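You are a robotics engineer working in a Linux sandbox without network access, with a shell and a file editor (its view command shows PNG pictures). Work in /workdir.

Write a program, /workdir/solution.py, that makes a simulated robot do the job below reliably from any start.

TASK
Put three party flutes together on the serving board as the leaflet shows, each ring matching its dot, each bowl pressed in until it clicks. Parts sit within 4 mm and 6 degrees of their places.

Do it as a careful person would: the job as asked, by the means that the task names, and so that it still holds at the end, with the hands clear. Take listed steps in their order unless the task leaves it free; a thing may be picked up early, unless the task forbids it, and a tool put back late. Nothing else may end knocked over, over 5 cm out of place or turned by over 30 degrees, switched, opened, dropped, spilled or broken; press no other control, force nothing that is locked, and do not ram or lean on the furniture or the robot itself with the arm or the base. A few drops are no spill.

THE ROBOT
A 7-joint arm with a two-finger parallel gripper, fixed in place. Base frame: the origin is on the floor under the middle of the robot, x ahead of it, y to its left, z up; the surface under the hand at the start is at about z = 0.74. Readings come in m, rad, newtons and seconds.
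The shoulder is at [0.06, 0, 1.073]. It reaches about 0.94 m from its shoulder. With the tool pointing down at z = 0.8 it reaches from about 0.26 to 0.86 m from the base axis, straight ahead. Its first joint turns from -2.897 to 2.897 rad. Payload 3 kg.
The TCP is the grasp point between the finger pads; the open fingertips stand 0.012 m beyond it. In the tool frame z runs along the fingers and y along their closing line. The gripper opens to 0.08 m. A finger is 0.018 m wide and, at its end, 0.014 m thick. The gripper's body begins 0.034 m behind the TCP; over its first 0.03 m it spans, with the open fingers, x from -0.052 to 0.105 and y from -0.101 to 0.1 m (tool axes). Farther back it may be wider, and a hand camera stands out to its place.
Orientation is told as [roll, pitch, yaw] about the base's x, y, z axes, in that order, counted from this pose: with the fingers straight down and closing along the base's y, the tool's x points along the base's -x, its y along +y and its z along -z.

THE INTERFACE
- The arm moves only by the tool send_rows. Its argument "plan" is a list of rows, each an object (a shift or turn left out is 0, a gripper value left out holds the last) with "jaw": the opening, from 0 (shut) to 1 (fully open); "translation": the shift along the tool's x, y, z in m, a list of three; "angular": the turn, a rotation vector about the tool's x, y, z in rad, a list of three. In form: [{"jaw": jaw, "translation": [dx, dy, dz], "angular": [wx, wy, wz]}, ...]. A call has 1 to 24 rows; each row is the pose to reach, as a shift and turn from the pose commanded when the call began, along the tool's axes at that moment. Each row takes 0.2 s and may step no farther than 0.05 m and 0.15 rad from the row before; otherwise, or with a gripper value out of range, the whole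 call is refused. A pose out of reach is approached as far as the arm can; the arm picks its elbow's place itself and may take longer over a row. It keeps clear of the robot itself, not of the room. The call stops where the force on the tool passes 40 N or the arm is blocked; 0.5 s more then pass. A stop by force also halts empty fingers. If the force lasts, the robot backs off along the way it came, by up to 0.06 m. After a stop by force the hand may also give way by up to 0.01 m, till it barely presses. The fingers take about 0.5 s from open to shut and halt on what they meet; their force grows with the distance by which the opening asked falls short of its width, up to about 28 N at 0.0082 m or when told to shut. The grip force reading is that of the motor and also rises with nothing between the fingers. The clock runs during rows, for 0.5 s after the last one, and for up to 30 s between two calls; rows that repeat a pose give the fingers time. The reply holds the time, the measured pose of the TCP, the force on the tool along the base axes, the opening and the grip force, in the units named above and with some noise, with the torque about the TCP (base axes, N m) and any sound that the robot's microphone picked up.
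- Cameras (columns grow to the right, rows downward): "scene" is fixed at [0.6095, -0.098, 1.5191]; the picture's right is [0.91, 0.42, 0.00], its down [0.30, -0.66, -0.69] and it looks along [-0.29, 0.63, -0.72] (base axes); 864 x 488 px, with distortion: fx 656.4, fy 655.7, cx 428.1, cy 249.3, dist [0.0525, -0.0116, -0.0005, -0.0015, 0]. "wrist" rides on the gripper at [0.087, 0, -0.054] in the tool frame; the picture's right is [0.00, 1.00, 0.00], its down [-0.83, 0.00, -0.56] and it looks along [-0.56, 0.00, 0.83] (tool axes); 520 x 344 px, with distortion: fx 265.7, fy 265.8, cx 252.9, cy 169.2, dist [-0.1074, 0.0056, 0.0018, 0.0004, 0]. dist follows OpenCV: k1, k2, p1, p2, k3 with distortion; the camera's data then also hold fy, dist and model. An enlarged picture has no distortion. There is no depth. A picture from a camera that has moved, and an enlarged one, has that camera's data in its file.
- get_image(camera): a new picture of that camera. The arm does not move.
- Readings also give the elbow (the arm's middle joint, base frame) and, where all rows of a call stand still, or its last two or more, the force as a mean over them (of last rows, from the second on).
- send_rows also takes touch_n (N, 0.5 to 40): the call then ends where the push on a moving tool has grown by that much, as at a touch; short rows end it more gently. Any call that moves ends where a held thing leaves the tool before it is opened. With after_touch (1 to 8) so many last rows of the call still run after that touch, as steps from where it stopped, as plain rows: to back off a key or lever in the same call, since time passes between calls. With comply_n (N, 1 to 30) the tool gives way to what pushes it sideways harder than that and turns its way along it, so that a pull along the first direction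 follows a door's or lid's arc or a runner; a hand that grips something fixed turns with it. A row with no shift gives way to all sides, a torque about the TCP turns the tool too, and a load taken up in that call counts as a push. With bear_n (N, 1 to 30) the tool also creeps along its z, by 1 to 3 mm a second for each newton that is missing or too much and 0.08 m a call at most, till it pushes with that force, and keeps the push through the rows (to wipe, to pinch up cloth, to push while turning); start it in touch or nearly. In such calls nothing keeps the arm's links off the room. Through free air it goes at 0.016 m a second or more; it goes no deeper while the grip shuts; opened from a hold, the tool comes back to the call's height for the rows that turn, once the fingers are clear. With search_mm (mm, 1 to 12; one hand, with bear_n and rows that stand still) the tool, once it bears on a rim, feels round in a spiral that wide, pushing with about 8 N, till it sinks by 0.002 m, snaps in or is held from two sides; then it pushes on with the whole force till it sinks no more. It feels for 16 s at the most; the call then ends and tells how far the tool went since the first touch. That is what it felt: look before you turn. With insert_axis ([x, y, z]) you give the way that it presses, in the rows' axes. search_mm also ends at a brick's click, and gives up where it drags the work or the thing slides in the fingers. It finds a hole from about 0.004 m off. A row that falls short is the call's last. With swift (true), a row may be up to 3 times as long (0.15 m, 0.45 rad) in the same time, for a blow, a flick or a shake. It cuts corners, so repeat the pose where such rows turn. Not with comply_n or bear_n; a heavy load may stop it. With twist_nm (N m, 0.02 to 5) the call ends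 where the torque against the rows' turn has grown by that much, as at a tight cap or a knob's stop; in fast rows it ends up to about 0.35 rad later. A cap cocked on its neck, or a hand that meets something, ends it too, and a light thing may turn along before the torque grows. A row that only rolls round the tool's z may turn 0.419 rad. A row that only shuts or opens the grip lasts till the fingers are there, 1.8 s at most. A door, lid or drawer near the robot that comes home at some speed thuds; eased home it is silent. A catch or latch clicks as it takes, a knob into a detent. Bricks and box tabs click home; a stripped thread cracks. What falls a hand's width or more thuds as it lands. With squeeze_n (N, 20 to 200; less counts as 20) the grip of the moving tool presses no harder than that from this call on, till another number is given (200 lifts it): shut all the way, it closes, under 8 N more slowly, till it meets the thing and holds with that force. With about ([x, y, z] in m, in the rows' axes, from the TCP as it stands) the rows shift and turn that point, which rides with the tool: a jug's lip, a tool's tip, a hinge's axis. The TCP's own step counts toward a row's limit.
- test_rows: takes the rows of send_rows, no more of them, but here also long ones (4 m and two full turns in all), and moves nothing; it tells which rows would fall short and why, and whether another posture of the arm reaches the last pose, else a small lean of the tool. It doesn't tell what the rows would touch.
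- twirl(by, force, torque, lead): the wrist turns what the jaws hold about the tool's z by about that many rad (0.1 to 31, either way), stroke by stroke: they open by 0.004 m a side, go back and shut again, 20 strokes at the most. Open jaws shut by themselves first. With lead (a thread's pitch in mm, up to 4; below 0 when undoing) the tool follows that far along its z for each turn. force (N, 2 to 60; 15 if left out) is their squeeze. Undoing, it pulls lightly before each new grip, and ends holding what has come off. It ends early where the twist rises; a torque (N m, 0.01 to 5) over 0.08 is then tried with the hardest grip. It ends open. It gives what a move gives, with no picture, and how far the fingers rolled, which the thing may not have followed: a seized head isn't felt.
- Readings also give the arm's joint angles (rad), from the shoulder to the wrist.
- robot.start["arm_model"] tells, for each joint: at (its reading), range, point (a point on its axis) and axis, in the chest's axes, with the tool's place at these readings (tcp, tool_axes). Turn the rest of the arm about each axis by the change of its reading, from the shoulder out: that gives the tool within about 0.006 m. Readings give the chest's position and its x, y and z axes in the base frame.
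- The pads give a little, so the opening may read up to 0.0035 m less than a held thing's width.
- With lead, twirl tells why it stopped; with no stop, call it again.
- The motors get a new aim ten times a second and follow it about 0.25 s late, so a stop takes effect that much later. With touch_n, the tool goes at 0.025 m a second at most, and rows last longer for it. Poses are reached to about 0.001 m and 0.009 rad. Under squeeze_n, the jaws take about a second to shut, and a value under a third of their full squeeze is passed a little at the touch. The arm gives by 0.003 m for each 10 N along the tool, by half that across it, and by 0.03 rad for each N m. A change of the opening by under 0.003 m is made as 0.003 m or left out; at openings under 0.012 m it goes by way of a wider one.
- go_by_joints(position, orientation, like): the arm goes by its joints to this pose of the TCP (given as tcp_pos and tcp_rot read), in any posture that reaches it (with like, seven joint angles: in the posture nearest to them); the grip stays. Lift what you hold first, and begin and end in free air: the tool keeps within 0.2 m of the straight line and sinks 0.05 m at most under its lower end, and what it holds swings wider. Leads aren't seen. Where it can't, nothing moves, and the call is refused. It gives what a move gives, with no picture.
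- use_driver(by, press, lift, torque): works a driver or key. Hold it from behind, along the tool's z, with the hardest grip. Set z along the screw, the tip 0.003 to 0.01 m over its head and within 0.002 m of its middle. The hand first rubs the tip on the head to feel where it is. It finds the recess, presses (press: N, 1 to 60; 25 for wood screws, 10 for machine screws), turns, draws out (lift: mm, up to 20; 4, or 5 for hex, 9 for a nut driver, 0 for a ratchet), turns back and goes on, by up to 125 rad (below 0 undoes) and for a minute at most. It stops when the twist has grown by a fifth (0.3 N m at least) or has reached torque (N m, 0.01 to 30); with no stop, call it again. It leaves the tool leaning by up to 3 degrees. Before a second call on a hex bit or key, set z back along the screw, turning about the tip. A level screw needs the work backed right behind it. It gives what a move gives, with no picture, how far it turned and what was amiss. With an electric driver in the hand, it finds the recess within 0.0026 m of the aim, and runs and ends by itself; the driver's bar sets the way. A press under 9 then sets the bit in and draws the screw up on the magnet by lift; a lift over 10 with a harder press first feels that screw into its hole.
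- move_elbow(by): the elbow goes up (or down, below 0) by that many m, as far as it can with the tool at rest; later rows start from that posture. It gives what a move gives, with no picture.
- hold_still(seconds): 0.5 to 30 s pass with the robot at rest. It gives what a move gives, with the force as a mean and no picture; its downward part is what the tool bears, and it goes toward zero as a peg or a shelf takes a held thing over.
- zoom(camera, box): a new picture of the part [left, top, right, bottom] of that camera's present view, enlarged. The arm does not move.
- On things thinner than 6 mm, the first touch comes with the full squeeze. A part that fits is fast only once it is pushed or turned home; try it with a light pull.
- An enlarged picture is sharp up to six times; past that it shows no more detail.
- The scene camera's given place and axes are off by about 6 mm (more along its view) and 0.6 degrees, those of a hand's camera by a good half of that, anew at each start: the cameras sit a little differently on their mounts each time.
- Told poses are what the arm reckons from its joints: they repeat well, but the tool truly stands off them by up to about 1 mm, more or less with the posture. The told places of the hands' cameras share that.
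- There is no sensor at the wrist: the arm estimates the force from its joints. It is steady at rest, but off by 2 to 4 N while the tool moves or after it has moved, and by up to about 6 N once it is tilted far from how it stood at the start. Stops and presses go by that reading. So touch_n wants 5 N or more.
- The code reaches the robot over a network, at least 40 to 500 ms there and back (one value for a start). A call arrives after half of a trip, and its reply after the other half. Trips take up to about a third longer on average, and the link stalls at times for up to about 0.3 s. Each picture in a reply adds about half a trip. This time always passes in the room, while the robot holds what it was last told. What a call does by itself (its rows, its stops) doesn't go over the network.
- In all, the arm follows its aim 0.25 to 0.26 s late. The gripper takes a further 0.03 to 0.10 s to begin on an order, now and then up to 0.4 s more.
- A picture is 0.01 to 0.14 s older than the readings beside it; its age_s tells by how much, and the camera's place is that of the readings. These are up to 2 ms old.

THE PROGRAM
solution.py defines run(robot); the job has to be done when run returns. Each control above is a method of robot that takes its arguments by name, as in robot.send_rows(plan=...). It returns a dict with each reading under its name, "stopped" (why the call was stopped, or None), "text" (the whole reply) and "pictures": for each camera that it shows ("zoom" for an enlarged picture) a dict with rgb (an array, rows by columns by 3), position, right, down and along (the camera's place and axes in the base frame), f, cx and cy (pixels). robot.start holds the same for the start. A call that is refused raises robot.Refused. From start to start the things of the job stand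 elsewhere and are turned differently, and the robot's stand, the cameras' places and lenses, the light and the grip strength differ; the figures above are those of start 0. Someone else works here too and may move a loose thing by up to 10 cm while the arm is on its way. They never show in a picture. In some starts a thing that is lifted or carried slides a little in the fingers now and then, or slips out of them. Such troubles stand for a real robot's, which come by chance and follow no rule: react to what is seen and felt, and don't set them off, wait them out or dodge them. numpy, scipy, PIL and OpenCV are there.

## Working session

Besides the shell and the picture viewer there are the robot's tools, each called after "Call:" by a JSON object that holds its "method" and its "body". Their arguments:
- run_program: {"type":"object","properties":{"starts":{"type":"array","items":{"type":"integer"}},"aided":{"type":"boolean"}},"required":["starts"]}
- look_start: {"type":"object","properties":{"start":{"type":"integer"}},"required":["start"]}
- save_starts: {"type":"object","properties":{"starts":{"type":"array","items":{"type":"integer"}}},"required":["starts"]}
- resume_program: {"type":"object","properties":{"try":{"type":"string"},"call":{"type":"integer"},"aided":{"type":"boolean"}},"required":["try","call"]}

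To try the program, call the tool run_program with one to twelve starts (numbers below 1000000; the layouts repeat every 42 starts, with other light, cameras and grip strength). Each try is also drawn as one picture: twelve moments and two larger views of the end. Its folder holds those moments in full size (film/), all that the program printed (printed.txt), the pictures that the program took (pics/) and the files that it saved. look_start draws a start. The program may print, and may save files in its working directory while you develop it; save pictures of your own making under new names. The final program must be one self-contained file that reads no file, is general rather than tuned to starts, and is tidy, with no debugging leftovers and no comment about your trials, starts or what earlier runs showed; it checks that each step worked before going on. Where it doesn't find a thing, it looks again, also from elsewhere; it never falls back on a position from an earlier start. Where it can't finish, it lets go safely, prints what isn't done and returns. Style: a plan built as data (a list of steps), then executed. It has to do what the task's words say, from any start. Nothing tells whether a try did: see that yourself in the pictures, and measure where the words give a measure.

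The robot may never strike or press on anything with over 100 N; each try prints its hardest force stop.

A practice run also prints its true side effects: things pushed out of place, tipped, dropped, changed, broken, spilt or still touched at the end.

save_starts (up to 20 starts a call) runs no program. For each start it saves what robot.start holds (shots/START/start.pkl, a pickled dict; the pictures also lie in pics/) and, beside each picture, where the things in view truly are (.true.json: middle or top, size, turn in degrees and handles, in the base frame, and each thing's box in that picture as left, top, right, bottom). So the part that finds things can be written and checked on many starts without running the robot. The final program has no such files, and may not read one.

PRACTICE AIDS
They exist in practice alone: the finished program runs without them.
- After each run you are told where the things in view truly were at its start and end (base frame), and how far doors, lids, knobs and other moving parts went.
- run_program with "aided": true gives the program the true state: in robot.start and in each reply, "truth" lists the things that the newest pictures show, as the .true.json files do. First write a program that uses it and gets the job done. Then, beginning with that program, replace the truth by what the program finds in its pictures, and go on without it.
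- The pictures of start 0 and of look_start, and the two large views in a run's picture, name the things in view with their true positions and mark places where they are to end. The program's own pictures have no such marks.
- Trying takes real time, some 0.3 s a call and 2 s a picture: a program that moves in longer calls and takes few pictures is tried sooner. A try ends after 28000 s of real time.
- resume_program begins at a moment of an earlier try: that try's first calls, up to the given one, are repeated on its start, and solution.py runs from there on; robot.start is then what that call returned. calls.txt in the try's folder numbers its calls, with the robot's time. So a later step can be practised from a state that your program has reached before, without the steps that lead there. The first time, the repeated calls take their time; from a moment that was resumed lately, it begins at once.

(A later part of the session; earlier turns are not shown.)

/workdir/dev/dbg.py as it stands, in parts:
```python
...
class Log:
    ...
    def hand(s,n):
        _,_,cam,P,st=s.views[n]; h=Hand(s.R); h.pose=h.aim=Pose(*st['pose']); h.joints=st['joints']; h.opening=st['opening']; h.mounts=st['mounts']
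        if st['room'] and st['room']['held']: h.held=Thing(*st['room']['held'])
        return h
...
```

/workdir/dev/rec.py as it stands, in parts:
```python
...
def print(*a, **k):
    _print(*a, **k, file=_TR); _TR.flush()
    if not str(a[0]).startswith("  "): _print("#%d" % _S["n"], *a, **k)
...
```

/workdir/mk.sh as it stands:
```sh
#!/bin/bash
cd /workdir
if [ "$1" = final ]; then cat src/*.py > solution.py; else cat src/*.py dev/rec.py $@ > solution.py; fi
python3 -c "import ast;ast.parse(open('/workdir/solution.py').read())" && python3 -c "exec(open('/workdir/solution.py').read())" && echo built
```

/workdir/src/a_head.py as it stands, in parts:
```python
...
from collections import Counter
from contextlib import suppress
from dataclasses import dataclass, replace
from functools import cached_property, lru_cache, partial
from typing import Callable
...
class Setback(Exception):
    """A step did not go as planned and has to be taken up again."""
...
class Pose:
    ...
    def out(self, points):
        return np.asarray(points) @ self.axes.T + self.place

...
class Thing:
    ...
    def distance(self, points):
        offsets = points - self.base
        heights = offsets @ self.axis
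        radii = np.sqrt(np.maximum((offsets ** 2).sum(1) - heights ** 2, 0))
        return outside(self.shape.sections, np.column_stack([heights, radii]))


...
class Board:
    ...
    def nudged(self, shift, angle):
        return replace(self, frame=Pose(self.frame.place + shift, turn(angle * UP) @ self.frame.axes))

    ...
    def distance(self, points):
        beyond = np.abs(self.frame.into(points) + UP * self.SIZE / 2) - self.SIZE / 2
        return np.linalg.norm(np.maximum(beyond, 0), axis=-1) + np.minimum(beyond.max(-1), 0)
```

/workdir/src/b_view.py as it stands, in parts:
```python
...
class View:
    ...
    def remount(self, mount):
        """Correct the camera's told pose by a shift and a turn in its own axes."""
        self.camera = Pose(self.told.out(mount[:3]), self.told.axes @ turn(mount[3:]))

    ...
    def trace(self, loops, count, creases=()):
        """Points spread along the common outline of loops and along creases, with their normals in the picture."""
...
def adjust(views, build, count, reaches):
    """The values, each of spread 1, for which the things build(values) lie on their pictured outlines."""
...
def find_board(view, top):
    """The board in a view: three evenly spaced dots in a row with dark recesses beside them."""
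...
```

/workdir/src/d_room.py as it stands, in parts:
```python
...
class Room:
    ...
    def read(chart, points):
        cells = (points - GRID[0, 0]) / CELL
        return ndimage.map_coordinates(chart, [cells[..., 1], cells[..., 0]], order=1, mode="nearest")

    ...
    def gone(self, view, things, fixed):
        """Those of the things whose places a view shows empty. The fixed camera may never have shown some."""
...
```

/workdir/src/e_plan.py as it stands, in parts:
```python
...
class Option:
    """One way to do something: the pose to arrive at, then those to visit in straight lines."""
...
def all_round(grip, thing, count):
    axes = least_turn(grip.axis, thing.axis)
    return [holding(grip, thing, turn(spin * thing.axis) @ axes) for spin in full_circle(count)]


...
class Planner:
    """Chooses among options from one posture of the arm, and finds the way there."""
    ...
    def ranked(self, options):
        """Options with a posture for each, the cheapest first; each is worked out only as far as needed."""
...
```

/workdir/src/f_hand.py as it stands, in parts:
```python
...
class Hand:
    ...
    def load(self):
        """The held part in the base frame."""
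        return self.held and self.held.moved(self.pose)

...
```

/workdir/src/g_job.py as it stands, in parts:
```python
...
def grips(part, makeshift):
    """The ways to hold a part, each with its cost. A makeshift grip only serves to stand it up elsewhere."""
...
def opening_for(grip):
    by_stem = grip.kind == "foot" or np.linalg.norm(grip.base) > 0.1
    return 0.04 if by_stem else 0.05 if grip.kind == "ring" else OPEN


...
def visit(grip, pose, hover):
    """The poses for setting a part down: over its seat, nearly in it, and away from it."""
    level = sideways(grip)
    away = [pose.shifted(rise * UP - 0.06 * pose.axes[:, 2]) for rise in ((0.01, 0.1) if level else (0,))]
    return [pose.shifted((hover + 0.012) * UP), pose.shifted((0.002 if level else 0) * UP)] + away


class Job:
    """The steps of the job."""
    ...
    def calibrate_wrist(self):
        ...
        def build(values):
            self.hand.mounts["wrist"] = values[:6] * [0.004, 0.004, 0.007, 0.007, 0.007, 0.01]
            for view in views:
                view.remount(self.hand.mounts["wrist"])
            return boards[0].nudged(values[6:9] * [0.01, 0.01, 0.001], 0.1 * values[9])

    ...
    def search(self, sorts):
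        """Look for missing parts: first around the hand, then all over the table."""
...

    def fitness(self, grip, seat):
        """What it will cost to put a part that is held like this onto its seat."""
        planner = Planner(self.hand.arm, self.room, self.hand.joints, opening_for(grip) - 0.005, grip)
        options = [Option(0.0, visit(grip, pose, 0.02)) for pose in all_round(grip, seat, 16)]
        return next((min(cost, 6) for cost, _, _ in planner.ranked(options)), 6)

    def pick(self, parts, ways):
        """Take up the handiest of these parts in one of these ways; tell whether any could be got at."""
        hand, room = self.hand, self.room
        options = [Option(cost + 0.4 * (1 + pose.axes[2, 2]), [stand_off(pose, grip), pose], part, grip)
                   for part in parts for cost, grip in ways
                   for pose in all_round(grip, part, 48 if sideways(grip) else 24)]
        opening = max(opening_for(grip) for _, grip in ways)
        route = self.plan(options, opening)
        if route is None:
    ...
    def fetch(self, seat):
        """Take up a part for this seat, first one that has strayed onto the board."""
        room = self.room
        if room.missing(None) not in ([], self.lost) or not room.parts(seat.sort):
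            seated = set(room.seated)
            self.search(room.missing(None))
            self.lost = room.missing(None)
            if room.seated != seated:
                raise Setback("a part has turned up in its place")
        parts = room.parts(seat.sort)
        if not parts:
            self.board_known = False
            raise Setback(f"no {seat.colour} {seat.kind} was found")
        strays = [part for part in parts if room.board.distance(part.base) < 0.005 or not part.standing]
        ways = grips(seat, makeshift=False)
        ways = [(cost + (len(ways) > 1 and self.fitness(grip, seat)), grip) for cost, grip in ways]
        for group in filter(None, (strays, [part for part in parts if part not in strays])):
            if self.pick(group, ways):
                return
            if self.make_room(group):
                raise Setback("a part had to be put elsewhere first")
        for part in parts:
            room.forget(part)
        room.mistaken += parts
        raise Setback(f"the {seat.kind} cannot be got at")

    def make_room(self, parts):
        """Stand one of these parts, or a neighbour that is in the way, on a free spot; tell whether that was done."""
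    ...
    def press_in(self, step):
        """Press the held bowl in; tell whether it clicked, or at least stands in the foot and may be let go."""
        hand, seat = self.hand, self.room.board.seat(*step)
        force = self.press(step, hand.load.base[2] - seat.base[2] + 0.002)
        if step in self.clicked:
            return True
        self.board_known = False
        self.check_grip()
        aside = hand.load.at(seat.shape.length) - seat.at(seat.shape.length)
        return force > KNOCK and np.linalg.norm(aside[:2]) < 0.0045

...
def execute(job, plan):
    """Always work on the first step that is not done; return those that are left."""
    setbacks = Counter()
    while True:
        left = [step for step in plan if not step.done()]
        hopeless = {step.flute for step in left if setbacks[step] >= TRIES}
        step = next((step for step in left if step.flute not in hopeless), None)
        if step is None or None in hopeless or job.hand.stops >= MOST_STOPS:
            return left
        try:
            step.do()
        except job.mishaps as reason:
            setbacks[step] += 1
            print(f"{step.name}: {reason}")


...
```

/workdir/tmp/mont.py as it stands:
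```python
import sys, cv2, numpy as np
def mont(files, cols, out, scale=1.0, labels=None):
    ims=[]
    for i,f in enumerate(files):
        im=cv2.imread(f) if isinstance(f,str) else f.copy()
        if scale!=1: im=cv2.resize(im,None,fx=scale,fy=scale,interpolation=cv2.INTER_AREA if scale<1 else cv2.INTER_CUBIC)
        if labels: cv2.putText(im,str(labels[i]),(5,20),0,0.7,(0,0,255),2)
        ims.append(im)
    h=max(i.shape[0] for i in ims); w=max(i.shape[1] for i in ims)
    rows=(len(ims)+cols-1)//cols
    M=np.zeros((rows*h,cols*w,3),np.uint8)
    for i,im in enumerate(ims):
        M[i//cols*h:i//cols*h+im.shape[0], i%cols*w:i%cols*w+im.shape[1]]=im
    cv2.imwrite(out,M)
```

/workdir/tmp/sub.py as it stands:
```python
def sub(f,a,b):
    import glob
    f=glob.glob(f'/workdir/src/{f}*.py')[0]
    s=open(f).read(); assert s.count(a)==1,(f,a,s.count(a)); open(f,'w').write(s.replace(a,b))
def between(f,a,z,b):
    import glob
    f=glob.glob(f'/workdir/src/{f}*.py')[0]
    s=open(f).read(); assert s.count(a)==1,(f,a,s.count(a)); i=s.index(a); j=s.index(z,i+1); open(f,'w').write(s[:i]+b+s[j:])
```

```bash
cd /workdir && sed -n 290,312p src/g_job.py; cat tmp/t24.py; cat tmp/sub.py; ls; ls runs 2>/dev/null | tail -20
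```

```text
                        thing = self.examine(sort, place)
                        if thing:
                            room.enter(thing)
            if not set(sorts) & set(room.missing(None)):
                break
        else:
            room.mistaken.clear()
        room.measure_room()

    def watch(self, wrist=True):
        """Take note of anything that has been moved; tell whether there is."""
        room, scene = self.room, self.hand.look("scene")
        changed = room.observe(scene, self.hand.load, fixed=True)
        if room.gone(scene, room.board.dots, fixed=True):
            room.in_scene -= set(room.board.dots)
            self.board_known = False
            raise Setback("the board seems to have moved")
        if wrist:
            changed |= room.observe(self.hand.look(), self.hand.load)
        return changed

    # ---- picking up and putting down

exec(open('dev/data.py').read())
run,m,kind,col,hover=sys.argv[1],int(sys.argv[2]),sys.argv[3],sys.argv[4],float(sys.argv[5])
L=Log(run); n=min(k for k in L.views if k>m)
r=L.room(n); h=L.hand(n); h.take(L.calls[m][4]); h.aim=h.pose
print([t.base for t in r.loose])
seat=r.board.seat(kind,col); arm=h.arm
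cv2.imwrite('tmp/a.png',mapim(r))
opts=[Option(0,visit(h.held,pose,hover),seat) for pose in all_round(h.held,seat,48)]
loose=list(r.loose)
for skip in loose+[None]:
    r.loose=[t for t in loose if t is not skip]
    P=Planner(h.arm,r,h.joints,h.opening+0.016,h.held)
    R=list(P.ranked(opts)); print('without',skip and skip.base,len(R),[(round(c,2),round(np.degrees(bearing(o.poses[0].axes[:,2])))) for c,o,g in R[:6]])
for k,(cost,o,goal) in enumerate(R[:3]):
    print('goal',cost,goal,o.poses[0].axes[:,2])
    for level in LOW_LEVELS+HIGH_LEVELS:
        rise, top = P.climb(P.joints, level), P.climb(goal, level)[-1]
        poses, postures = P.passage(rise[-1], top)
        descent = poses[-1].line_to(o.poses[0], 0.03)
        at_ends = P.gaps([rise[-1], top], P.held)
        path=arm.follow(rise[-1], poses)
        stops = [arm.follow(joints, [pose]) for joints, pose in zip(postures, poses)][::-4][::-1]
        print('  ',level,'%.2f %.2f'%(P.lowest(arm.tool(rise[-1])),P.lowest(arm.tool(top))),len(path),len(poses),''.join('01'[bool(s)] for s in stops),end=' ')
        if all(stops):
            crossing = [joints for joints, in stops]
            path = [joints for a, b in zip(rise[-1:] + crossing, crossing) for joints in blend(a, b, 0.06)]
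            down=arm.follow(path[-1],descent)
            print((P.gaps(path,P.held)-np.clip(at_ends-0.004,0.002,0.02)).round(3),len(down),len(descent),down and '%.3f %.2f'%(P.gaps(down,P.held).min(),P.cost_of(down[-1],o.poses)),end='')
        print()
def sub(f,a,b):
    import glob
    f=glob.glob(f'/workdir/src/{f}*.py')[0]
    s=open(f).read(); assert s.count(a)==1,(f,a,s.count(a)); open(f,'w').write(s.replace(a,b))
def between(f,a,z,b):
    import glob
    f=glob.glob(f'/workdir/src/{f}*.py')[0]
    s=open(f).read(); assert s.count(a)==1,(f,a,s.count(a)); i=s.index(a); j=s.index(z,i+1); open(f,'w').write(s[:i]+b+s[j:])
dev
mk.sh
pics
runs
shots
solution.py
src
start0
tmp
024_start69
024_start72
024_start75
024_start82
024_start83
024_start89
024_start95
024_start99
025_start100
025_start102
025_start103
025_start104
025_start105
025_start106
025_start107
025_start108
025_start84
025_start85
025_start86
025_start88
```

```bash
cd /workdir && cat dev/data.py dev/dbg.py dev/rec.py; cat tmp/s.sh tmp/tr.sh
```

```text
# cases with truth from aided runs
exec(open('/workdir/dev/dbg.py').read())
NAME={'bowl':'flute bowl','foot':'flute foot','ring':'marker ring'}
def true_near(L,n,kind,place,lim=0.1):
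    for m in (n,n+1,n-1,n+2):
        if m not in L.calls: continue
        c=[x for x in (L.calls[m][4].get('truth') or []) if NAME[kind] in x['name']]
        if c:
            x=min(c,key=lambda x:np.linalg.norm(np.array(x['centre'])-place))
            if np.linalg.norm(np.array(x['centre'])-place)<lim: return np.array(x['centre']),x['tilt']
def picks(L):
    """(pre-grasp view, post-grasp view)"""
    ks=[k for k in sorted(L.views) if k in L.calls]; out=[]
    for a,b in zip(ks,ks[1:]):
        sa,sb=L.views[a][4]['room'],L.views[b][4]['room']
        if sa and not sa['held'] and sb['held'] and L.views[a][2]=='wrist': out.append((a,b))
    return out
def inhand(L):
    return [k for k in sorted(L.views) if k in L.calls and L.views[k][2]=='wrist' and L.views[k][4]['room']['held'] and L.calls[k][2]=='get_image']
RUNS15=['015_start%d'%s for s in (33,27,19,30,3,11)]+['016_start%d'%s for s in (3,7,9,27,30)]
def circ(t,h,r,n=90):
    a=square_to(t.axis); an=full_circle(n)
    return t.at(h)+r*(np.outer(np.cos(an),a)+np.outer(np.sin(an),np.cross(t.axis,a)))
def bgr(v,g=1.0): return (np.clip(v.rgb*g,0,1)[...,::-1]*255).astype(np.uint8).copy()
import sys,pickle,json,glob,time,os
sys.path.insert(0,'/workdir/tmp')
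from mont import mont
exec(compile(''.join(open(f).read() for f in sorted(glob.glob('/workdir/src/*.py'))),'sol','exec'))
np.set_printoptions(precision=4,suppress=True,linewidth=200)
def pose_of(r): return Pose(np.array(r['tcp_pos']),Rotation.from_euler('xyz',r['tcp_rot']).as_matrix()@FINGERS_DOWN)
def mkview(P,mount,pose,w):
    v=View(P,mount); v.hide([pose.out(list(itertools.product(*b))) for b in hand_boxes(w)],[]); return v
def draw(v,things,up=1):
    im=(np.clip(v.rgb,0,1)[...,::-1]*255).astype(np.uint8); im[v.hidden>0]//=2
    im=cv2.resize(im,None,fx=up,fy=up,interpolation=cv2.INTER_CUBIC)
    for t in things:
        for p in v.rim(t,300)[0]: cv2.circle(im,tuple(np.round((p+.5)*up-.5).clip(-9999,9999).astype(int).tolist()),0,(255,0,0),-1)
        for p in v.edges(t,0.003)[0]: cv2.circle(im,tuple(np.round((p+.5)*up-.5).astype(int).tolist()),0 if up<2 else 1,(0,255,0),-1)
    return im
class Log:
    def __init__(s,run):
        s.dir=sorted(glob.glob(f'/workdir/runs/{run}'))[-1]; s.L=pickle.load(open(s.dir+'/log.pkl','rb'))
        class R: start=s.L[0][1]
        s.R=R; s.views={e[1]:e for e in s.L if e[0]=='view'}; s.calls={e[1]:e for e in s.L if e[0]=='call'}
    def hand(s,n):
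        _,_,cam,P,st=s.views[n]; h=Hand(s.R); h.pose=h.aim=Pose(*st['pose']); h.joints=st['joints']; h.opening=st['opening']; h.mounts=st['mounts']
        if st['room'] and st['room']['held']: h.held=Thing(*st['room']['held'])
        return h
    def view(s,n):
        _,_,cam,P,st=s.views[n]; P=dict(P,rgb=cv2.imdecode(P['rgb'],1)); return s.hand(n).view_of(P,cam)
    def room(s,n):
        st=s.views[n][4]['room']; r=Room(s.view(min(k for k in s.views if s.views[k][2]=='scene')))
        r.loose=[Thing(*t) for t in st['loose']]; r.seated=st['seated']; r.table=st['table']; r.centre=st['centre']
        r.board=st['board'] and Board(Pose(*st['board'][:2]),st['board'][2]); r.bare=np.unpackbits(st['bare'])[:r.bare.size].reshape(r.bare.shape)>0
        r.measure_room(); return r
    def truth(s,n): return s.views[n][4]['truth']
def mapim(room):
    im=np.zeros((*room.bare.shape,3),np.uint8); im[room.to_clutter>0]=(90,60,60); im[room.bare]=150
    for x in room.loose: cv2.circle(im,tuple(((x.base[:2]+1.3)/CELL).round().astype(int).tolist()),2,{'foot':(0,200,255),'ring':(255,0,0),'bowl':(0,0,255)}[x.kind],-1)
    if room.board: paint(im,hull((room.board.corners()[:,:2]+1.3)/CELL),(255,255,255))
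    return cv2.resize(im[::-1][:220,70:],None,fx=2,fy=2,interpolation=cv2.INTER_NEAREST)


# ================= development recorder (never part of the final program)
import pickle as _pk, time as _time, traceback as _tb
np.set_printoptions(precision=4, suppress=True, linewidth=200)
_TR = open("trace.txt", "w"); _print = print
def print(*a, **k):
    _print(*a, **k, file=_TR); _TR.flush()
    if not str(a[0]).startswith("  "): _print("#%d" % _S["n"], *a, **k)
_LOG = []; _S = {"n": 0, "clock": 0, "job": None, "truth": None}
class _Robot:
    def __init__(self, robot):
        self._r = robot; self.start = robot.start; self.Refused = robot.Refused
        _LOG.append(("start", {k: v for k, v in robot.start.items() if k != "pictures"}))
    def __getattr__(self, name):
        f = getattr(self._r, name)
        def call(**kw):
            _S["n"] += 1
            try:
                r = f(**kw)
            except self.Refused as e:
                print("   REFUSED", name, e); raise
            _S["clock"] = r.get("clock", _S["clock"])
            if r.get("truth"): _S["truth"] = r["truth"]
            if r.get("stopped") or r.get("heard"):
                print("      #%d stop=%s heard=%s F=%s" % (_S["n"], r.get("stopped"), r.get("heard"), r.get("ft_force")))
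            _LOG.append(("call", _S["n"], name, {k: v for k, v in kw.items() if k != "plan"}, {k: v for k, v in r.items() if k != "pictures"}))
            return r
        return call
def _fmt(a):
    if isinstance(a, Thing): return "%s/%s@%s^%s" % (a.kind, a.colour, a.base.round(4), a.axis.round(3))
    if isinstance(a, list) and a and isinstance(a[0], Thing): return "[%d %s]" % (len(a), a[0].kind)
    if isinstance(a, list) and a and isinstance(a[0], tuple) and isinstance(a[0][1], Thing): return "[%d %s]" % (len(a), a[0][1].kind)
    if isinstance(a, list) and len(a) > 4: return "[%d]" % len(a)
    if isinstance(a, Route): return "Route(joints=%s n=%d rise=%d z=%s)" % (a.by_joints, len(a.crossing), len(a.rise), a.option.poses[0].axes[:, 2].round(2))
    if isinstance(a, View): return "view"
    if isinstance(a, float): return "%.4f" % a
    return str(a)
def _wrap(cls, name, after=None):
    f = getattr(cls, name)
    def g(self, *a, **k):
        t = _time.process_time(); n = _S["n"]
        try:
            r = f(self, *a, **k)
        except Setback:
            print("   #%d-%d t=%.0f %s(%s) RAISED" % (n, _S["n"], _S["clock"], name, ", ".join(map(_fmt, a)))); raise
        print("   #%d-%d t=%.0f cpu=%.1f %s(%s) -> %s %s" % (n, _S["n"], _S["clock"], _time.process_time() - t, name, ", ".join(map(_fmt, a)), _fmt(r), after(self) if after else ""))
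        return r
    setattr(cls, name, g)
def _plain(t): return t and (t.kind, t.colour, t.base.copy(), t.axis.copy())
def _state():
    j = _S["job"]
    if j is None or not hasattr(j, "room"): return None
    r = j.room
    return dict(loose=[_plain(t) for t in r.loose], held=_plain(j.hand.held), seated=set(r.seated), table=r.table,
                board=r.board and (r.board.frame.place, r.board.frame.axes, r.board.colours), centre=r.centre, bare=np.packbits(r.bare))
_view_of = Hand.view_of
def _rec_view(self, picture, camera):
    P = dict(picture); P["rgb"] = cv2.imencode(".png", np.asarray(P["rgb"], np.uint8))[1]
    _LOG.append(("view", _S["n"], camera, P, dict(pose=(self.pose.place, self.pose.axes), joints=self.joints, opening=self.opening,
                 mounts={k: v.copy() for k, v in self.mounts.items()}, room=_state(), truth=_S["truth"])))
    return _view_of(self, picture, camera)
Hand.view_of = _rec_view
_init = Job.__init__
def _job_init(self, robot): _S["job"] = self; _init(self, robot)
Job.__init__ = _job_init
_loose = lambda j: "\n" + "\n".join("        " + _fmt(t) for t in j.room.loose)
_brd = lambda j: "board %s %.2f %s" % (j.room.board.frame.place, np.degrees(bearing(j.room.board.frame.axes[:, 0])), j.room.board.colours)
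for _n, _a in dict(survey=_loose, calibrate_wrist=lambda j: "%s %s" % (j.hand.mounts["wrist"], _brd(j)), calibrate_scene=lambda j: j.hand.mounts["scene"],
                   inspect_board=_brd, examine=None, sits=None, search=_loose, plan=None, watch=None, pick=lambda j: "w=%.4f q=%s" % (j.hand.opening, j.hand.joints.round(2)),
                   check_grip=lambda j: _fmt(j.hand.held), carry=lambda j: "q=%s" % j.hand.joints.round(2), lower=lambda j: j.hand.force, press=lambda j: j.hand.force,
                   put_aside=None, fit_part=None, press_home=None, stand_clear=None).items():
    if hasattr(Job, _n): _wrap(Job, _n, _a)
_run = run
def run(robot):
    try:
        _run(_Robot(robot))
    except Exception:
        print(_tb.format_exc())
    print("END calls=%d clock=%.0f cpu=%.0f" % (_S["n"], _S["clock"], _time.process_time()))
    _pk.dump(_LOG, open("log.pkl", "wb"))
_ex = execute
def execute(job, plan):
    def guard(f):
        def g():
            try: f()
            except (ValueError, cv2.error): print(_tb.format_exc()); raise
        return g
    return _ex(job, [replace(s, do=guard(s.do)) for s in plan])
#!/bin/bash
# short report of runs
for d in /workdir/runs/$1*; do echo "== $(basename $d): $(tail -2 $d/trace.txt | cut -c1-150 | tr '\n' ' ')"; awk '/^   #/{n=$1} /^[a-zA-Z]/ && !/^END|^The three|^Not done/{print "    " n " " $0} /REFUSED|passed its limit|press_home|put_aside|heard=[a-z]/ && !/heard=snap/{print $0}' $d/trace.txt | cut -c1-200 | head -${2:-12}; done
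#!/bin/bash
# trace lines of a run between two call numbers
awk -v a=$2 -v b=$3 '{ if (match($1,/^#[0-9]+(-[0-9]+)?/)) { split(substr($1,2),p,"-"); n=(p[2]=="")?p[1]:p[2] } if (n+0>=a && n+0<=b) print }' /workdir/runs/$1/trace.txt | grep -v "watch() -> False" | sed 's/stopped in row/row/; s/the force on the tool changed by as much as was asked.*got/TOUCH/; s/^ *//' | cut -c1-${4:-190}
```

```bash
cd /workdir && sed -n 276,298p src/g_job.py; bash tmp/tr.sh 025_start88 150 260 | head -60; python3 tmp/t24.py 025_start88 215 bowl red 0.017 | head -12
```

```text
        return thing if support(thing) > 0.45 else None

    def search(self, sorts):
        """Look for missing parts: first around the hand, then all over the table."""
        room, tried = self.room, []
        below = np.r_[self.hand.pose.place[:2], room.table]
        for view in itertools.chain(filter(None, [self.look_at(below, 0, 1.3, 0.45)]), self.sweep()):
            room.observe(view)
            for sort in sorts:
                pixels = room.suspects(view, sort, room.loose + room.seats + room.board.dots)
                for place in [view.on_level(pixel, room.table + 0.02) for pixel in pixels]:
                    fresh = all(other != sort or np.linalg.norm(place - spot) > 0.04 for other, spot in tried)
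                    if fresh and sort in room.missing(None) and room.read(room.to_clutter, place[None]) > -0.01:
                        tried.append((sort, place))
                        thing = self.examine(sort, place)
                        if thing:
                            room.enter(thing)
            if not set(sorts) & set(room.missing(None)):
                break
        else:
            room.mistaken.clear()
        room.measure_room()

#141-151 t=246 pick([1 ring], [7 ring]) RAISED
#141-151 t=246 fit_part(ring, purple) RAISED
put the ring at the purple dot: the fingers missed the ring
#151-151 t=246 cpu=0.2 plan([100]) -> Route(joints=False n=18 rise=7 z=[-0.32  0.04 -0.95]) 
#151-155 t=254 cpu=0.7 search([('ring', 'purple')]) -> None 
bowl/pink@[ 0.6529 -0.1522  0.7397]^[0. 0. 1.]
bowl/pink@[0.8198 0.0323 0.7397]^[0. 0. 1.]
bowl/pink@[ 0.5901 -0.0735  0.7397]^[0. 0. 1.]
ring/purple@[0.7797 0.0073 0.7397]^[0. 0. 1.]
#155-155 t=254 cpu=0.4 plan([168], 0.0500) -> None 
#155-155 t=254 cpu=0.4 pick([1 ring], [7 ring]) -> False w=0.0800 q=[-0.31  0.55  0.27  1.2  -0.12  1.73  0.06]
#155-155 t=254 cpu=0.3 plan([168], 0.0400) -> Route(joints=False n=9 rise=0 z=[-0.  0. -1.]) 
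#155-163 t=266 cpu=1.3 pick([1 bowl], [7 bowl]) -> True w=0.0128 q=[-0.14  0.91  0.28  1.21 -0.26  1.05  0.16]
#163-163 t=266 cpu=0.6 plan([608]) -> Route(joints=False n=24 rise=2 z=[ 0. -0. -1.]) 
#168-169 t=275 cpu=1.1 check_grip() -> None bowl/pink@[-0.0003  0.      0.14  ]^[-0.005 -0.    -1.   ]
#163-173 t=280 cpu=1.9 carry([36 bowl], 0.0060) -> bowl/pink@[ 0.53   -0.28    0.7397]^[0. 0. 1.] q=[-0.62  0.27  0.08  2.24 -0.04  0.62  0.15]
#174 stop=row 5: TOUCH heard=None F=[-1.9, -3.0, -0.9]
#173-174 t=282 cpu=0.0 lower(bowl/pink@[ 0.53   -0.28    0.7397]^[0. 0. 1.], 0.0120) -> -0.0001 [-1.9 -3.  -0.9]
#163-176 t=284 cpu=1.9 put_aside() -> None 
#151-176 t=284 fit_part(ring, purple) RAISED
put the ring at the purple dot: a part had to be put elsewhere first
#176-176 t=284 cpu=0.5 plan([168], 0.0500) -> Route(joints=False n=12 rise=1 z=[-0. -0. -1.]) 
#176-189 t=302 cpu=1.3 pick([1 ring], [7 ring]) -> True w=0.0299 q=[-0.18  0.99  0.24  1.41 -0.29  0.77 -0.1 ]
#189-189 t=302 cpu=0.6 plan([48]) -> Route(joints=False n=27 rise=2 z=[ 0. -0. -1.]) 
#194-195 t=312 cpu=0.8 check_grip() -> None ring/purple@[0.0005 0.     0.0138]^[-0.001 -0.    -1.   ]
#189-199 t=317 cpu=1.5 carry([1 ring], 0.0290) -> ring/purple@[0.4601 0.1348 0.7597]^[0. 0. 1.] q=[ 0.05  0.25  0.23  2.64 -0.23  0.26  0.62]
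#200 stop=row 10: TOUCH heard=None F=[-0.4, -0.9, 0.7]
#199-200 t=320 cpu=0.0 lower(ring/purple@[0.4601 0.1348 0.7597]^[0. 0. 1.], 0.0000) -> 0.0001 [-0.4 -0.9  0.7]
#203-203 t=322 cpu=0.0 sits(view, ('ring', 'purple')) -> True 
#176-203 t=322 cpu=3.5 fit_part(ring, purple) -> None 
#203-203 t=322 cpu=0.6 plan([144], 0.0800) -> Route(joints=False n=19 rise=5 z=[ 0.5  -0.87 -0.  ]) 
#203-215 t=346 cpu=1.8 pick([3 bowl], [1 bowl]) -> True w=0.0442 q=[-0.41  0.71  0.12  2.38 -2.41  1.57 -0.1 ]
#215-215 t=346 cpu=3.3 plan([48]) -> None 
#215-215 t=346 cpu=3.3 carry([1 bowl], 0.0170) -> None q=[-0.41  0.71  0.12  2.38 -2.41  1.57 -0.1 ]
#215-215 t=346 cpu=0.6 plan([608]) -> Route(joints=False n=9 rise=2 z=[ 0.5  -0.87 -0.  ]) 
#220-221 t=356 cpu=1.0 check_grip() -> None bowl/pink@[-0.0545 -0.      0.0021]^[ 1.     0.    -0.003]
#215-225 t=361 cpu=1.7 carry([36 bowl], 0.0060) -> bowl/pink@[ 0.53   -0.28    0.7397]^[0. 0. 1.] q=[-0.42  0.69  0.12  2.39 -2.42  1.57 -0.1 ]
#226 stop=row 4: TOUCH heard=None F=[1.4, 0.2, -3.9]
#225-226 t=362 cpu=0.0 lower(bowl/pink@[ 0.53   -0.28    0.7397]^[0. 0. 1.], 0.0120) -> 0.0006 [ 1.4  0.2 -3.9]
#215-229 t=365 cpu=1.9 put_aside() -> None 
#203-229 t=365 fit_part(bowl, red) RAISED
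put the bowl at the red dot: the bowl did not go into its place
#229-229 t=365 cpu=0.4 plan([100]) -> Route(joints=False n=41 rise=7 z=[ 0.04  0.32 -0.95]) 
#234-234 t=378 cpu=0.0 sits(view, ('bowl', 'red')) -> False 
#234-234 t=378 cpu=0.0 sits(view, ('bowl', 'teal')) -> False 
#234-234 t=378 cpu=0.0 sits(view, ('bowl', 'purple')) -> False 
#234-234 t=378 cpu=0.0 sits(view, ('ring', 'red')) -> True 
#234-234 t=378 cpu=0.0 sits(view, ('ring', 'teal')) -> True 
#234-234 t=378 cpu=0.0 sits(view, ('ring', 'purple')) -> True 
#234-234 t=378 cpu=0.5 sits(view, ('foot', 'red')) -> True 
#234-234 t=378 cpu=0.5 sits(view, ('foot', 'teal')) -> True 
#234-234 t=378 cpu=0.5 sits(view, ('foot', 'purple')) -> True 
#229-234 t=378 cpu=2.3 inspect_board() -> None board [0.5443 0.1072 0.7577] 155.05 ('red', 'teal', 'purple')
#234-234 t=378 cpu=0.7 plan([144], 0.0800) -> Route(joints=False n=41 rise=0 z=[ 0.5  -0.87 -0.  ]) 
#234-245 t=403 cpu=1.8 pick([3 bowl], [1 bowl]) -> True w=0.0442 q=[-0.41  0.71  0.12  2.38 -2.42  1.57 -0.1 ]
#245-245 t=403 cpu=3.7 plan([48]) -> None 
#245-245 t=403 cpu=3.7 carry([1 bowl], 0.0170) -> None q=[-0.41  0.71  0.12  2.38 -2.42  1.57 -0.1 ]
#245-245 t=403 cpu=0.6 plan([608]) -> Route(joints=False n=9 rise=2 z=[ 0.5  -0.87 -0.  ]) 
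#250-251 t=413 cpu=1.1 check_grip() -> None bowl/pink@[-0.0545 -0.      0.0011]^[ 1.    -0.    -0.001]
#245-255 t=418 cpu=1.8 carry([36 bowl], 0.0060) -> bowl/pink@[ 0.53   -0.28    0.7397]^[0. 0. 1.] q=[-0.41  0.69  0.12  2.38 -2.42  1.57 -0.11]
[array([ 0.6529, -0.1522,  0.7397]), array([ 0.5901, -0.0735,  0.7397])]
without [ 0.6529 -0.1522  0.7397] 1 [(np.float64(5.32), 0)]
without [ 0.5901 -0.0735  0.7397] 27 [(np.float64(1.31), 53), (np.float64(1.34), 53), (np.float64(1.37), 53), (np.float64(1.39), 60), (np.float64(1.43), 45), (np.float64(1.51), 60)]
without None 1 [(np.float64(5.32), 0)]
goal 5.315294371880702 [ 1.3713  0.7995 -1.0337  2.5111 -2.7041  1.1358 -2.6069] [1.     0.     0.0025]
   0.03 0.03 0.05 39 44 11111111111 [-0.001  0.01   0.633  0.01   0.015  0.004  0.016 -0.001  0.002  0.027 -0.002  0.004  0.025] 1 1 0.013 5.32
   0.065 0.07 0.07 40 44 11111111111 [ 0.016  0.039  0.633  0.02   0.026  0.001  0.003 -0.002 -0.006  0.012  0.008  0.005  0.028] 1 1 0.013 5.32
   0.12 0.12 0.12 16 38 1111001111 
   0.21 0.21 0.11 30 34 111111111 [ 0.041  0.084  0.636  0.065  0.021 -0.004  0.059  0.021  0.021  0.083  0.047  0.042  0.035] 2 2 0.013 5.36
   0.26 0.26 0.11 29 35 111111101 
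   0.33 0.33 0.11 26 33 111111101 
```

```bash
cd /workdir && rm -rf tmp/src_025 && cp -r src tmp/src_025 && cat > tmp/e1.py <<'EOF'
exec(open('/workdir/tmp/sub.py').read())
sub('a_', 'from contextlib import suppress\n', 'from contextlib import suppress\nfrom copy import copy\n')
between('g_', '    def fitness(self, grip, seat):', '    def pick(self', '''    def fitness(self, grip, seat, absent=()):
        """What it will cost to put a part that is held like this onto its seat, once the absent things are gone."""
        room = copy(self.room)
        room.loose = [thing for thing in room.loose if thing not in absent]
        planner = Planner(self.hand.arm, room, self.hand.joints, opening_for(grip) - 0.005, grip)
        options = [Option(0.0, visit(grip, pose, 0.02)) for pose in all_round(grip, seat, 16)]
        return next((min(cost, 6) for cost, _, _ in planner.ranked(options)), 6)

    def obstacles(self, seat):
        """The fewest loose bowls that have to go so that the hand gets at a seat with ease."""
        def cost(absent):
            return min(self.fitness(grip, seat, absent) for _, grip in grips(seat, makeshift=False))

        bowls, now = [thing for thing in self.room.loose if thing.kind == "bowl"], cost(())
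        groups = [list(group) for count in (1, 2, 3) for group in itertools.combinations(bowls, count)]
        return next((group for group in groups if now > 3 and cost(group) < now - 1.5), [])

''')
between('g_', '        strays = [part for part in parts if room.board', '            if self.pick(group, ways):', '''        obstacles = self.obstacles(seat)
        if obstacles and seat.kind != "bowl" and self.make_room(obstacles):
            raise Setback("a part had to be put elsewhere first")
        urgent = [part for part in parts
                  if part in obstacles or room.board.distance(part.base) < 0.005 or not part.standing]
        ways = grips(seat, makeshift=False)
        ways = [(cost + (len(ways) > 1 and self.fitness(grip, seat)), grip) for cost, grip in ways]
        for group in filter(None, (urgent, [part for part in parts if part not in urgent])):
''')
sub('g_', '"""Take up a part for this seat, first one that has strayed onto the board."""', '"""Take up a part for this seat, first one that has strayed or stands in the way."""')
sub('g_', 'hand.load.base[2] - seat.base[2] + 0.002)', 'hand.load.base[2] - seat.base[2] + 0.005)')
sub('g_', '''    setbacks = Counter()
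    while True:
        left = [step for step in plan if not step.done()]
''', '''    setbacks, fewest = Counter(), len(plan)
    while True:
        left = [step for step in plan if not step.done()]
        if len(left) < fewest:
            setbacks, fewest = Counter(), len(left)
''')
sub('g_', '"""Always work on the first step that is not done; return those that are left."""', '"""Work on the first step that is not done, passing over a flute that keeps failing; return the steps left."""')
EOF
python3 tmp/e1.py && ./mk.sh && cat > tmp/t25.py <<'EOF'
exec(open('dev/data.py').read())
# obstacles at the beginning of every fetch in logged runs
for d in sorted(glob.glob('runs/'+sys.argv[1]+'*')):
    L=Log(os.path.basename(d)); seen=set(); out=[]
    for n in sorted(L.views):
        st=L.views[n][4]['room']
        if not st or not st['board'] or st['held'] or n<30: continue
        key=len(st['seated'])
        if key in seen or key>=9 or len(st['loose'])+key!=9: continue
        seen.add(key)
        j=Job.__new__(Job); j.room=L.room(n); j.hand=L.hand(n); j.clicked=set(); j.board_known=True
        r=j.room
        first,_,last=(np.linalg.norm(dot.base[:2]) for dot in r.board.dots)
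        order=r.board.colours[::1 if first>last else -1]
        step=[s for s in itertools.product(("foot","ring","bowl"),order) if s not in r.seated][0]
        seat=r.board.seat(*step); t=time.process_time()
        now=min(j.fitness(g,seat) for _,g in grips(seat,False))
        ob=j.obstacles(seat) if now>3 else []
        out.append('%s%.1f%s'%(step[0][0],now,'!%d'%len(ob) if ob else ''))
    print(os.path.basename(d),' '.join(out),flush=True)
EOF
time python3 tmp/t25.py 025
```

```text
built
025_start100 f0.8 f0.8 f0.7 r1.8 r1.8 r1.8 b2.4 b6.0!1 b1.2
025_start102 f1.0 f1.2 f1.7 r2.0 r2.2 r2.5 b3.3!2 b1.5 b1.4
025_start103 f0.7 f0.8 f0.9 r1.8 r1.9 r1.9 b6.0!1 b1.8 b2.3
025_start104 f0.7 f0.7 f0.7 r1.7 r1.8 r1.8 b1.9 b6.0!1 b1.0
025_start105 f1.0 f1.3 f1.9 r1.8 r2.3 r2.9 b3.2!2 b2.7 b1.8
025_start106 f0.7 f0.8 f1.0 r1.8 r1.9 r2.0 b1.5 b1.5 b2.2
025_start107 f0.7 f0.7 f0.8 r1.7 r1.8 r1.9 b2.0 b6.0!1 b1.0
025_start108 f1.0 f1.5 f1.8 r1.9 r2.5 r2.9 b3.1!1 b1.5 b2.3
025_start84 f0.7 f0.8 f0.8 r1.8 r1.8 r1.9 b1.9 b5.7!1 b6.0!1
025_start85 f0.8 f1.0 f1.3 r1.7 r1.8 r1.9 b2.4 b1.9 b2.5
025_start86 f0.7 f0.9 f1.0 r1.8 r2.0 r1.9 b1.2 b1.3 b1.3
025_start88 f0.7 f0.8 f1.1 r1.9 r1.9 r2.0 b5.4!1 b6.0!2 b6.0!1
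real	1m6.982s
user	1m6.797s
sys	0m0.800s
```

```bash
cd /workdir && ls -t tmp/*.py | head -12; for f in tmp/t21.py tmp/t22.py tmp/t23.py; do echo "--- $f"; cat $f; done; ls runs/025_start103; head -c 1500 runs/025_start103/printed.txt
```

```text
tmp/t25.py
tmp/e1.py
tmp/t24.py
tmp/all.py
tmp/t23.py
tmp/probe.py
tmp/t22.py
tmp/probe0.py
tmp/t21.py
tmp/t20.py
tmp/t19.py
tmp/t18.py
--- tmp/t21.py
exec(open('dev/data.py').read())
L=Log('020_start71'); ims=[]
for n in (249,265):
    h=L.hand(n); v=L.view(n)
    t=Thing('bowl','pink',np.array([-0.0583,0,0.0009]),np.array([1.,0,0])).moved(h.pose)
    f,s=match(v,t,(0.006,0.006,0.006,0.1,0.1,0),crowd=4000)
    g=f.moved(h.pose.inverse()); print(n,s,'world',f.base,f.axis,f.at(0.172),'tool',g.base,g.axis,g.at(0.058))
    ims.append(cv2.resize(bgr(v),None,fx=1.6,fy=1.6)); ims.append(draw(v,[f],1.6))
mont(ims,2,'tmp/a.png')
L=Log('020_start76'); n=248; v=L.view(n); r=L.room(n); seat=r.board.seat('bowl','teal')
f,s=match(v,seat,SEATED); print(f,seat,s,v.support(f))
cv2.imwrite('tmp/b.png',draw(v,[seat],1.5))
--- tmp/t22.py
exec(open('dev/data.py').read())
L=Log('020_start71'); h=L.hand(265); cam0=L.view(265).told; rel=Pose(cam0.into(h.pose.place),cam0.axes.T@h.pose.axes)
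P0=L.views[265][3]
for f in sorted(glob.glob('runs/022_start71/pics/*wrist.png'))+['runs/021_start71/pics/306_wrist.png']:
    J=json.load(open(f[:-3]+'json')); P=dict(P0,rgb=cv2.imread(f)[...,::-1],**{k:J[k] for k in ('position','right','down','along') if k in J})
    told=View(P,np.zeros(6)).told; h.pose=Pose(told.out(rel.place),told.axes@rel.axes); h.opening=0.061
    v=h.view_of(P,'wrist'); part=Thing('bowl','pink',np.array([-0.0583,0,0.0009]),np.array([1.,0,0])).moved(h.pose)
    t=time.time(); a=fit([v],part,STANDING); t1=time.time(); b,s=match(v,part,(0.004,0.004,0.002,0.03,0.03,0))
    print(f[-13:],h.pose.into(a.middle),v.support(a),t1-t,h.pose.into(b.middle),s)
--- tmp/t23.py
exec(open('dev/data.py').read())
L=Log('024_start95'); n=min(k for k in L.views if k>155)
r=L.room(n); h=L.hand(n); h.take(L.calls[155][4]); h.aim=h.pose
print(h.arm.low,h.arm.high,h.pose.place)
seat=r.board.seat('ring','purple')
P=Planner(h.arm,r,h.joints,h.opening+0.016,h.held)
opts=[Option(0,visit(h.held,pose,0.029),seat) for pose in all_round(h.held,seat,48)]
arm=h.arm
for lv in LOW_LEVELS+HIGH_LEVELS: c=P.climb(h.joints,lv); print(lv,len(c),P.lowest(arm.tool(c[-1])),c[-1])
for k,(cost,o,goal) in enumerate(P.ranked(opts)):
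    if k>1: break
    print('goal',cost,goal,o.poses[0].axes[:,0])
    for level in LOW_LEVELS+HIGH_LEVELS:
        rise, top = P.climb(P.joints, level), P.climb(goal, level)[-1]
        poses, postures = P.passage(rise[-1], top)
        descent = poses[-1].line_to(o.poses[0], 0.03)
        at_ends = P.gaps([rise[-1], top], P.held)
        path=arm.follow(rise[-1], poses); down=arm.follow(path[-1],descent)
        print('  ',level,len(path),len(poses),(P.gaps(path,P.held)-np.clip(at_ends-0.004,0.002,0.012)).round(3),len(down),len(descent),down and (P.gaps(down,P.held).min(),P.cost_of(down[-1],o.poses),down[-1].round(2)))
calls.txt
film
film.png
log.pkl
pics
printed.txt
solution.py
trace.txt
#106 put the ring at the red dot: the ring is not where it was seen
#269 put the bowl at the red dot: the bowl did not go into its place
#316 put the bowl at the teal dot: the bowl is not where it was seen
#393 The three flutes are put together.
#393 END calls=393 clock=599 cpu=72
```

```bash
cd /workdir && ls shots | tr '\n' ' '; ls shots/0 shots/0/pics; python3 - <<'EOF'
import json,glob
f=sorted(glob.glob('/workdir/shots/0/**/*scene*.true.json',recursive=True))[0]
for x in json.load(open(f)) if isinstance(json.load(open(f)),list) else json.load(open(f))['things']:
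    if 'board' in x['name'] or 'dot' in x['name']: print(x)
EOF
grep -h calibrate_wrist runs/025*/trace.txt | cut -c1-220
```

```text
0 1 10 11 12 13 14 15 16 17 18 19 2 20 21 22 23 24 25 26 27 28 29 3 30 31 32 33 34 35 36 37 38 39 4 40 41 5 6 7 8 9 shots/0:
pics
start.pkl

shots/0/pics:
000_scene.json
000_scene.png
000_wrist.json
000_wrist.png
   #10-24 t=41 cpu=3.1 calibrate_wrist() -> None [ 0.0006 -0.0003  0.      0.0052  0.0021  0.004 ] board [0.5797 0.1314 0.7578] 100.73 ('red', 'teal', 'purple')
   #18-32 t=57 cpu=4.2 calibrate_wrist() -> None [-0.005  -0.0034  0.0011 -0.0059  0.0071 -0.0085] board [ 0.4259 -0.0372  0.7598] 15.14 ('red', 'teal', 'purple')
   #10-24 t=43 cpu=3.7 calibrate_wrist() -> None [-0.0013  0.0005 -0.0042 -0.0045  0.0121 -0.0172] board [0.3102 0.4731 0.761 ] -151.69 ('red', 'teal', 'purple')
   #10-24 t=45 cpu=3.8 calibrate_wrist() -> None [-0.0028 -0.0038 -0.0082 -0.0055  0.0024 -0.0108] board [0.3985 0.5621 0.7588] -45.26 ('red', 'teal', 'purple')
   #28-45 t=75 cpu=3.6 calibrate_wrist() -> None [-0.0024 -0.0013 -0.0055 -0.0015 -0.0021 -0.0175] board [0.3978 0.061  0.7571] 21.45 ('red', 'teal', 'purple')
   #9-23 t=39 cpu=3.3 calibrate_wrist() -> None [ 0.0025 -0.0023 -0.0011  0.003   0.0027  0.0147] board [0.2655 0.4707 0.7577] -135.26 ('red', 'teal', 'purple')
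   #10-24 t=42 cpu=3.4 calibrate_wrist() -> None [-0.0002 -0.0007  0.0015 -0.0046  0.0054 -0.0035] board [0.3987 0.4763 0.7586] -44.66 ('red', 'teal', 'purple')
   #16-31 t=59 cpu=3.8 calibrate_wrist() -> None [ 0.0009  0.0005  0.0008 -0.0041  0.0004 -0.0052] board [ 0.3846 -0.0443  0.7581] 179.45 ('red', 'teal', 'purple')
   #10-24 t=44 cpu=3.8 calibrate_wrist() -> None [-0.0005 -0.0033 -0.0071 -0.0011  0.0011 -0.003 ] board [0.357  0.527  0.7584] -44.73 ('red', 'teal', 'purple')
   #10-24 t=50 cpu=3.3 calibrate_wrist() -> None [-0.0011  0.0036  0.0034 -0.0029 -0.0015  0.0013] board [0.4712 0.1278 0.758 ] 7.24 ('red', 'teal', 'purple')
   #10-24 t=45 cpu=3.3 calibrate_wrist() -> None [ 0.0009 -0.0007  0.0047 -0.0047  0.004  -0.0065] board [0.3357 0.4058 0.7581] 68.69 ('red', 'teal', 'purple')
   #9-23 t=42 cpu=3.2 calibrate_wrist() -> None [ 0.0012 -0.     -0.0051  0.0009 -0.0026  0.0059] board [0.5443 0.1072 0.7577] 155.05 ('red', 'teal', 'purple')Traceback (most recent call last):
  File "<stdin>", line 2, in <module>
IndexError: list index out of range
```

```bash
cd /workdir && find . -name "*.true.json" | head -5; find . -name "*true*" | wc -l; ls -a shots/1 shots/1/pics; ls tmp | grep -v "\.py$" | head -40
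```

```text
./shots/3/pics/000_wrist.true.json
./shots/3/pics/000_scene.true.json
./shots/39/pics/000_wrist.true.json
./shots/39/pics/000_scene.true.json
./shots/23/pics/000_wrist.true.json
44
shots/1:
.
..
pics
start.pkl

shots/1/pics:
.
..
000_scene.json
000_scene.png
000_scene.true.json
000_wrist.json
000_wrist.png
000_wrist.true.json
a.png
b.png
b.txt
m1.png
m2.png
m3.png
o.png
s.sh
src_015
src_016
src_020
src_025
tr.sh
```

Call:
{"method": "save_starts", "body": {"starts": [0,2,4,6,8,10,12,14,16,18,20,22,24,26,28,30,32,34,36,38]}}

```text
shots/0: start.pkl, 
shots/2: start.pkl, 
shots/4: start.pkl, 
shots/6: start.pkl, 
shots/8: start.pkl, pics/000_scene.true.json, pics/000_wrist.true.json
shots/10: start.pkl, 
shots/12: start.pkl, 
shots/14: start.pkl, pics/000_scene.true.json, pics/000_wrist.true.json
shots/16: start.pkl, pics/000_scene.true.json, pics/000_wrist.true.json
shots/18: start.pkl, 
shots/20: start.pkl, 
shots/22: start.pkl, pics/000_scene.true.json, pics/000_wrist.true.json
shots/24: start.pkl, 
shots/26: start.pkl, pics/000_scene.true.json, pics/000_wrist.true.json
shots/28: start.pkl, pics/000_scene.true.json, pics/000_wrist.true.json
shots/30: start.pkl, pics/000_scene.true.json, pics/000_wrist.true.json
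shots/32: start.pkl, 
shots/34: start.pkl, pics/000_scene.true.json, pics/000_wrist.true.json
shots/36: start.pkl, pics/000_scene.true.json, pics/000_wrist.true.json
shots/38: start.pkl, 
```

```bash
cd /workdir && for i in $(seq 0 41); do [ -f shots/$i/pics/000_scene.true.json ] || echo -n "$i "; done; echo; head -c 900 shots/1/pics/000_scene.true.json
```

```text
0 2 4 6 9 10 12 13 15 17 18 20 21 24 25 29 32 35 38 41 
{"time_s": 0.0, "things": [{"name": "serving board", "centre": [0.472, 0.127, 0.749], "size": [0.27, 0.104, 0.018], "yaw": 7.0, "tilt": 0, "foot_top_z": [0.74, 0.758], "box": [340, 216, 494, 273]}, {"name": "flute foot", "centre": [0.444, 0.262, 0.756], "size": [0.057, 0.057, 0.032], "yaw": 141.0, "tilt": 0, "foot_top_z": [0.74, 0.772], "box": [413, 286, 447, 315]}, {"name": "red marker ring", "centre": [0.514, 0.001, 0.745], "size": [0.031, 0.031, 0.011], "yaw": -84.0, "tilt": 0, "foot_top_z": [0.74, 0.751], "box": [388, 195, 404, 208]}, {"name": "flute foot", "centre": [0.534, 0.49, 0.756], "size": [0.057, 0.057, 0.032], "yaw": -18.0, "tilt": 0, "foot_top_z": [0.74, 0.772], "box": [339, 409, 382, 450]}, {"name": "teal marker ring", "centre": [0.336, 0.32, 0.745], "size": [0.031, 0.031, 0.011], "yaw": -5.0, "tilt": 0, "foot_top_z": [0.74, 0.751], "box": [489, 319, 509, 338]}, {"name": "
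```

```bash
cd /workdir && cat > tmp/t26.py <<'EOF'
exec(open('dev/data.py').read())
import re
rows=[]
for d in sorted(glob.glob('runs/02[045]*')+glob.glob('runs/019*')):
    m=re.search(r'#(\d+)-(\d+) .* calibrate_wrist\(\) -> None',open(d+'/trace.txt').read())
    if not m: continue
    s=int(d.split('start')[1]); f=f'shots/{s%42}/pics/000_scene.true.json'
    T=[x for x in json.load(open(f))['things'] if x['name']=='serving board'] if os.path.exists(f) else []
    if not T and s not in (65,102,103): continue
    L=Log(os.path.basename(d)); a,b=map(int,m.groups())
    views,boards=[],[]
    for n in sorted(L.views):
        if a<n<=b:
            v=L.view(n); bd=find_board(v,0.758)
            if bd: views.append(v); boards.append(bd)
    out=[]
    for prior in (0.001,0.0003,0.0001):
        def build(values):
            for view in views: view.remount(values[:6] * [0.004, 0.004, 0.007, 0.007, 0.007, 0.01])
            return boards[0].nudged(values[6:9] * [0.01, 0.01, prior], 0.1 * values[9])
        board = build(adjust(views, lambda values: build(values).dots, 10, (0.02, 0.01, 0.004, 0.002)))
        ref=np.r_[T[0]['centre'][:2],T[0]['foot_top_z'][1]] if T else np.r_[board.frame.place[:2],0.758]
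        out.append(1000*(board.frame.place-ref))
    print(s,len(views),*[o.round(1) for o in out],flush=True)
    if T and np.abs(out[0]).max()<8: rows.append(out)
print(np.sqrt((np.array(rows)**2).mean(0)))
EOF
time python3 tmp/t26.py; python3 - <<'EOF'
import json,glob
print({tuple(x['foot_top_z']) for f in glob.glob('/workdir/shots/*/pics/000_scene.true.json') for x in json.load(open(f))['things'] if x['name']=='serving board'})
EOF
```

```text
64 4 [ 0.1 -0.5  0.4] [ 0.1 -0.5  0.3] [ 0.1 -0.5  0.1]
65 4 [-1.  -0.8  1.8] [-1.  -0.8  1.4] [-0.9 -0.9  0.4]
68 4 [-0.3  0.4  0.3] [-0.3  0.4  0.3] [-0.3  0.4  0.1]
70 4 [-1.1  0.5  0.4] [-1.1  0.5  0.3] [-1.1  0.5  0.1]
73 4 [ 0.5 -0.1 -0.3] [ 0.5 -0.1 -0.2] [ 0.5 -0.1 -0.1]
76 4 [ 1.3 -0.3 -0.7] [ 1.3 -0.3 -0.5] [ 1.2 -0.2 -0.1]
78 4 [ 0.3 -0.2  0.4] [ 0.3 -0.2  0.3] [ 0.4 -0.2  0.1]
79 4 [ 1.3 -1.7 -0.7] [ 1.3 -1.7 -0.6] [ 1.3 -1.6 -0.2]
81 4 [-0.7  0.4 -0.1] [-0.7  0.4 -0.1] [-0.7  0.4 -0. ]
45 4 [0.1 0.6 0.6] [0.1 0.6 0.4] [0.1 0.6 0.1]
49 4 [-0.2 -1.3 -0.4] [-0.2 -1.3 -0.4] [-0.2 -1.2 -0.2]
69 4 [ 0.9 -0.1 -0.1] [ 0.9 -0.1 -0.1] [ 0.9 -0.1 -0. ]
72 4 [0.2 0.4 0.4] [0.2 0.4 0.3] [0.2 0.4 0.1]
75 4 [0.4 0.9 0.2] [0.4 0.9 0.2] [0.4 0.9 0.1]
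82 4 [ 0.7  0.1 -0.6] [ 0.7  0.1 -0.5] [ 0.7  0.1 -0.2]
89 4 [0.8 0.4 0.3] [0.8 0.4 0.2] [0.8 0.4 0.1]
95 4 [-0.6 -0.1 -0. ] [-0.6 -0.1 -0. ] [-0.6 -0.1 -0. ]
100 4 [-0.3  0.4 -0.2] [-0.3  0.4 -0.2] [-0.3  0.4 -0.1]
102 4 [0.  0.  1.8] [0.  0.  1.4] [0.  0.  0.4]
103 4 [-0.8 -0.9  3. ] [-0.7 -0.9  2. ] [-0.6 -0.9  0.4]
106 4 [-0.5 -1.3 -0.3] [-0.5 -1.3 -0.3] [-0.5 -1.3 -0.1]
107 4 [-1.3 -0.7  0.6] [-1.3 -0.8  0.4] [-1.3 -0.8  0.1]
85 4 [-0.8  0.8  0. ] [-0.8  0.8  0. ] [-0.8  0.8  0. ]
[[0.7587 0.7206 0.8398]
 [0.7513 0.7224 0.6052]
 [0.7377 0.7194 0.1712]]
{(0.74, 0.758)}
real	0m42.027s
user	0m41.275s
sys	0m0.717s
```

```bash
cd /workdir && python3 - <<'EOF'
exec(open('/workdir/tmp/sub.py').read())
sub('g_','[0.01, 0.01, 0.001]','[0.01, 0.01, 0.0002]')
EOF
./mk.sh && rm -f trace.txt
```

```text
built
```

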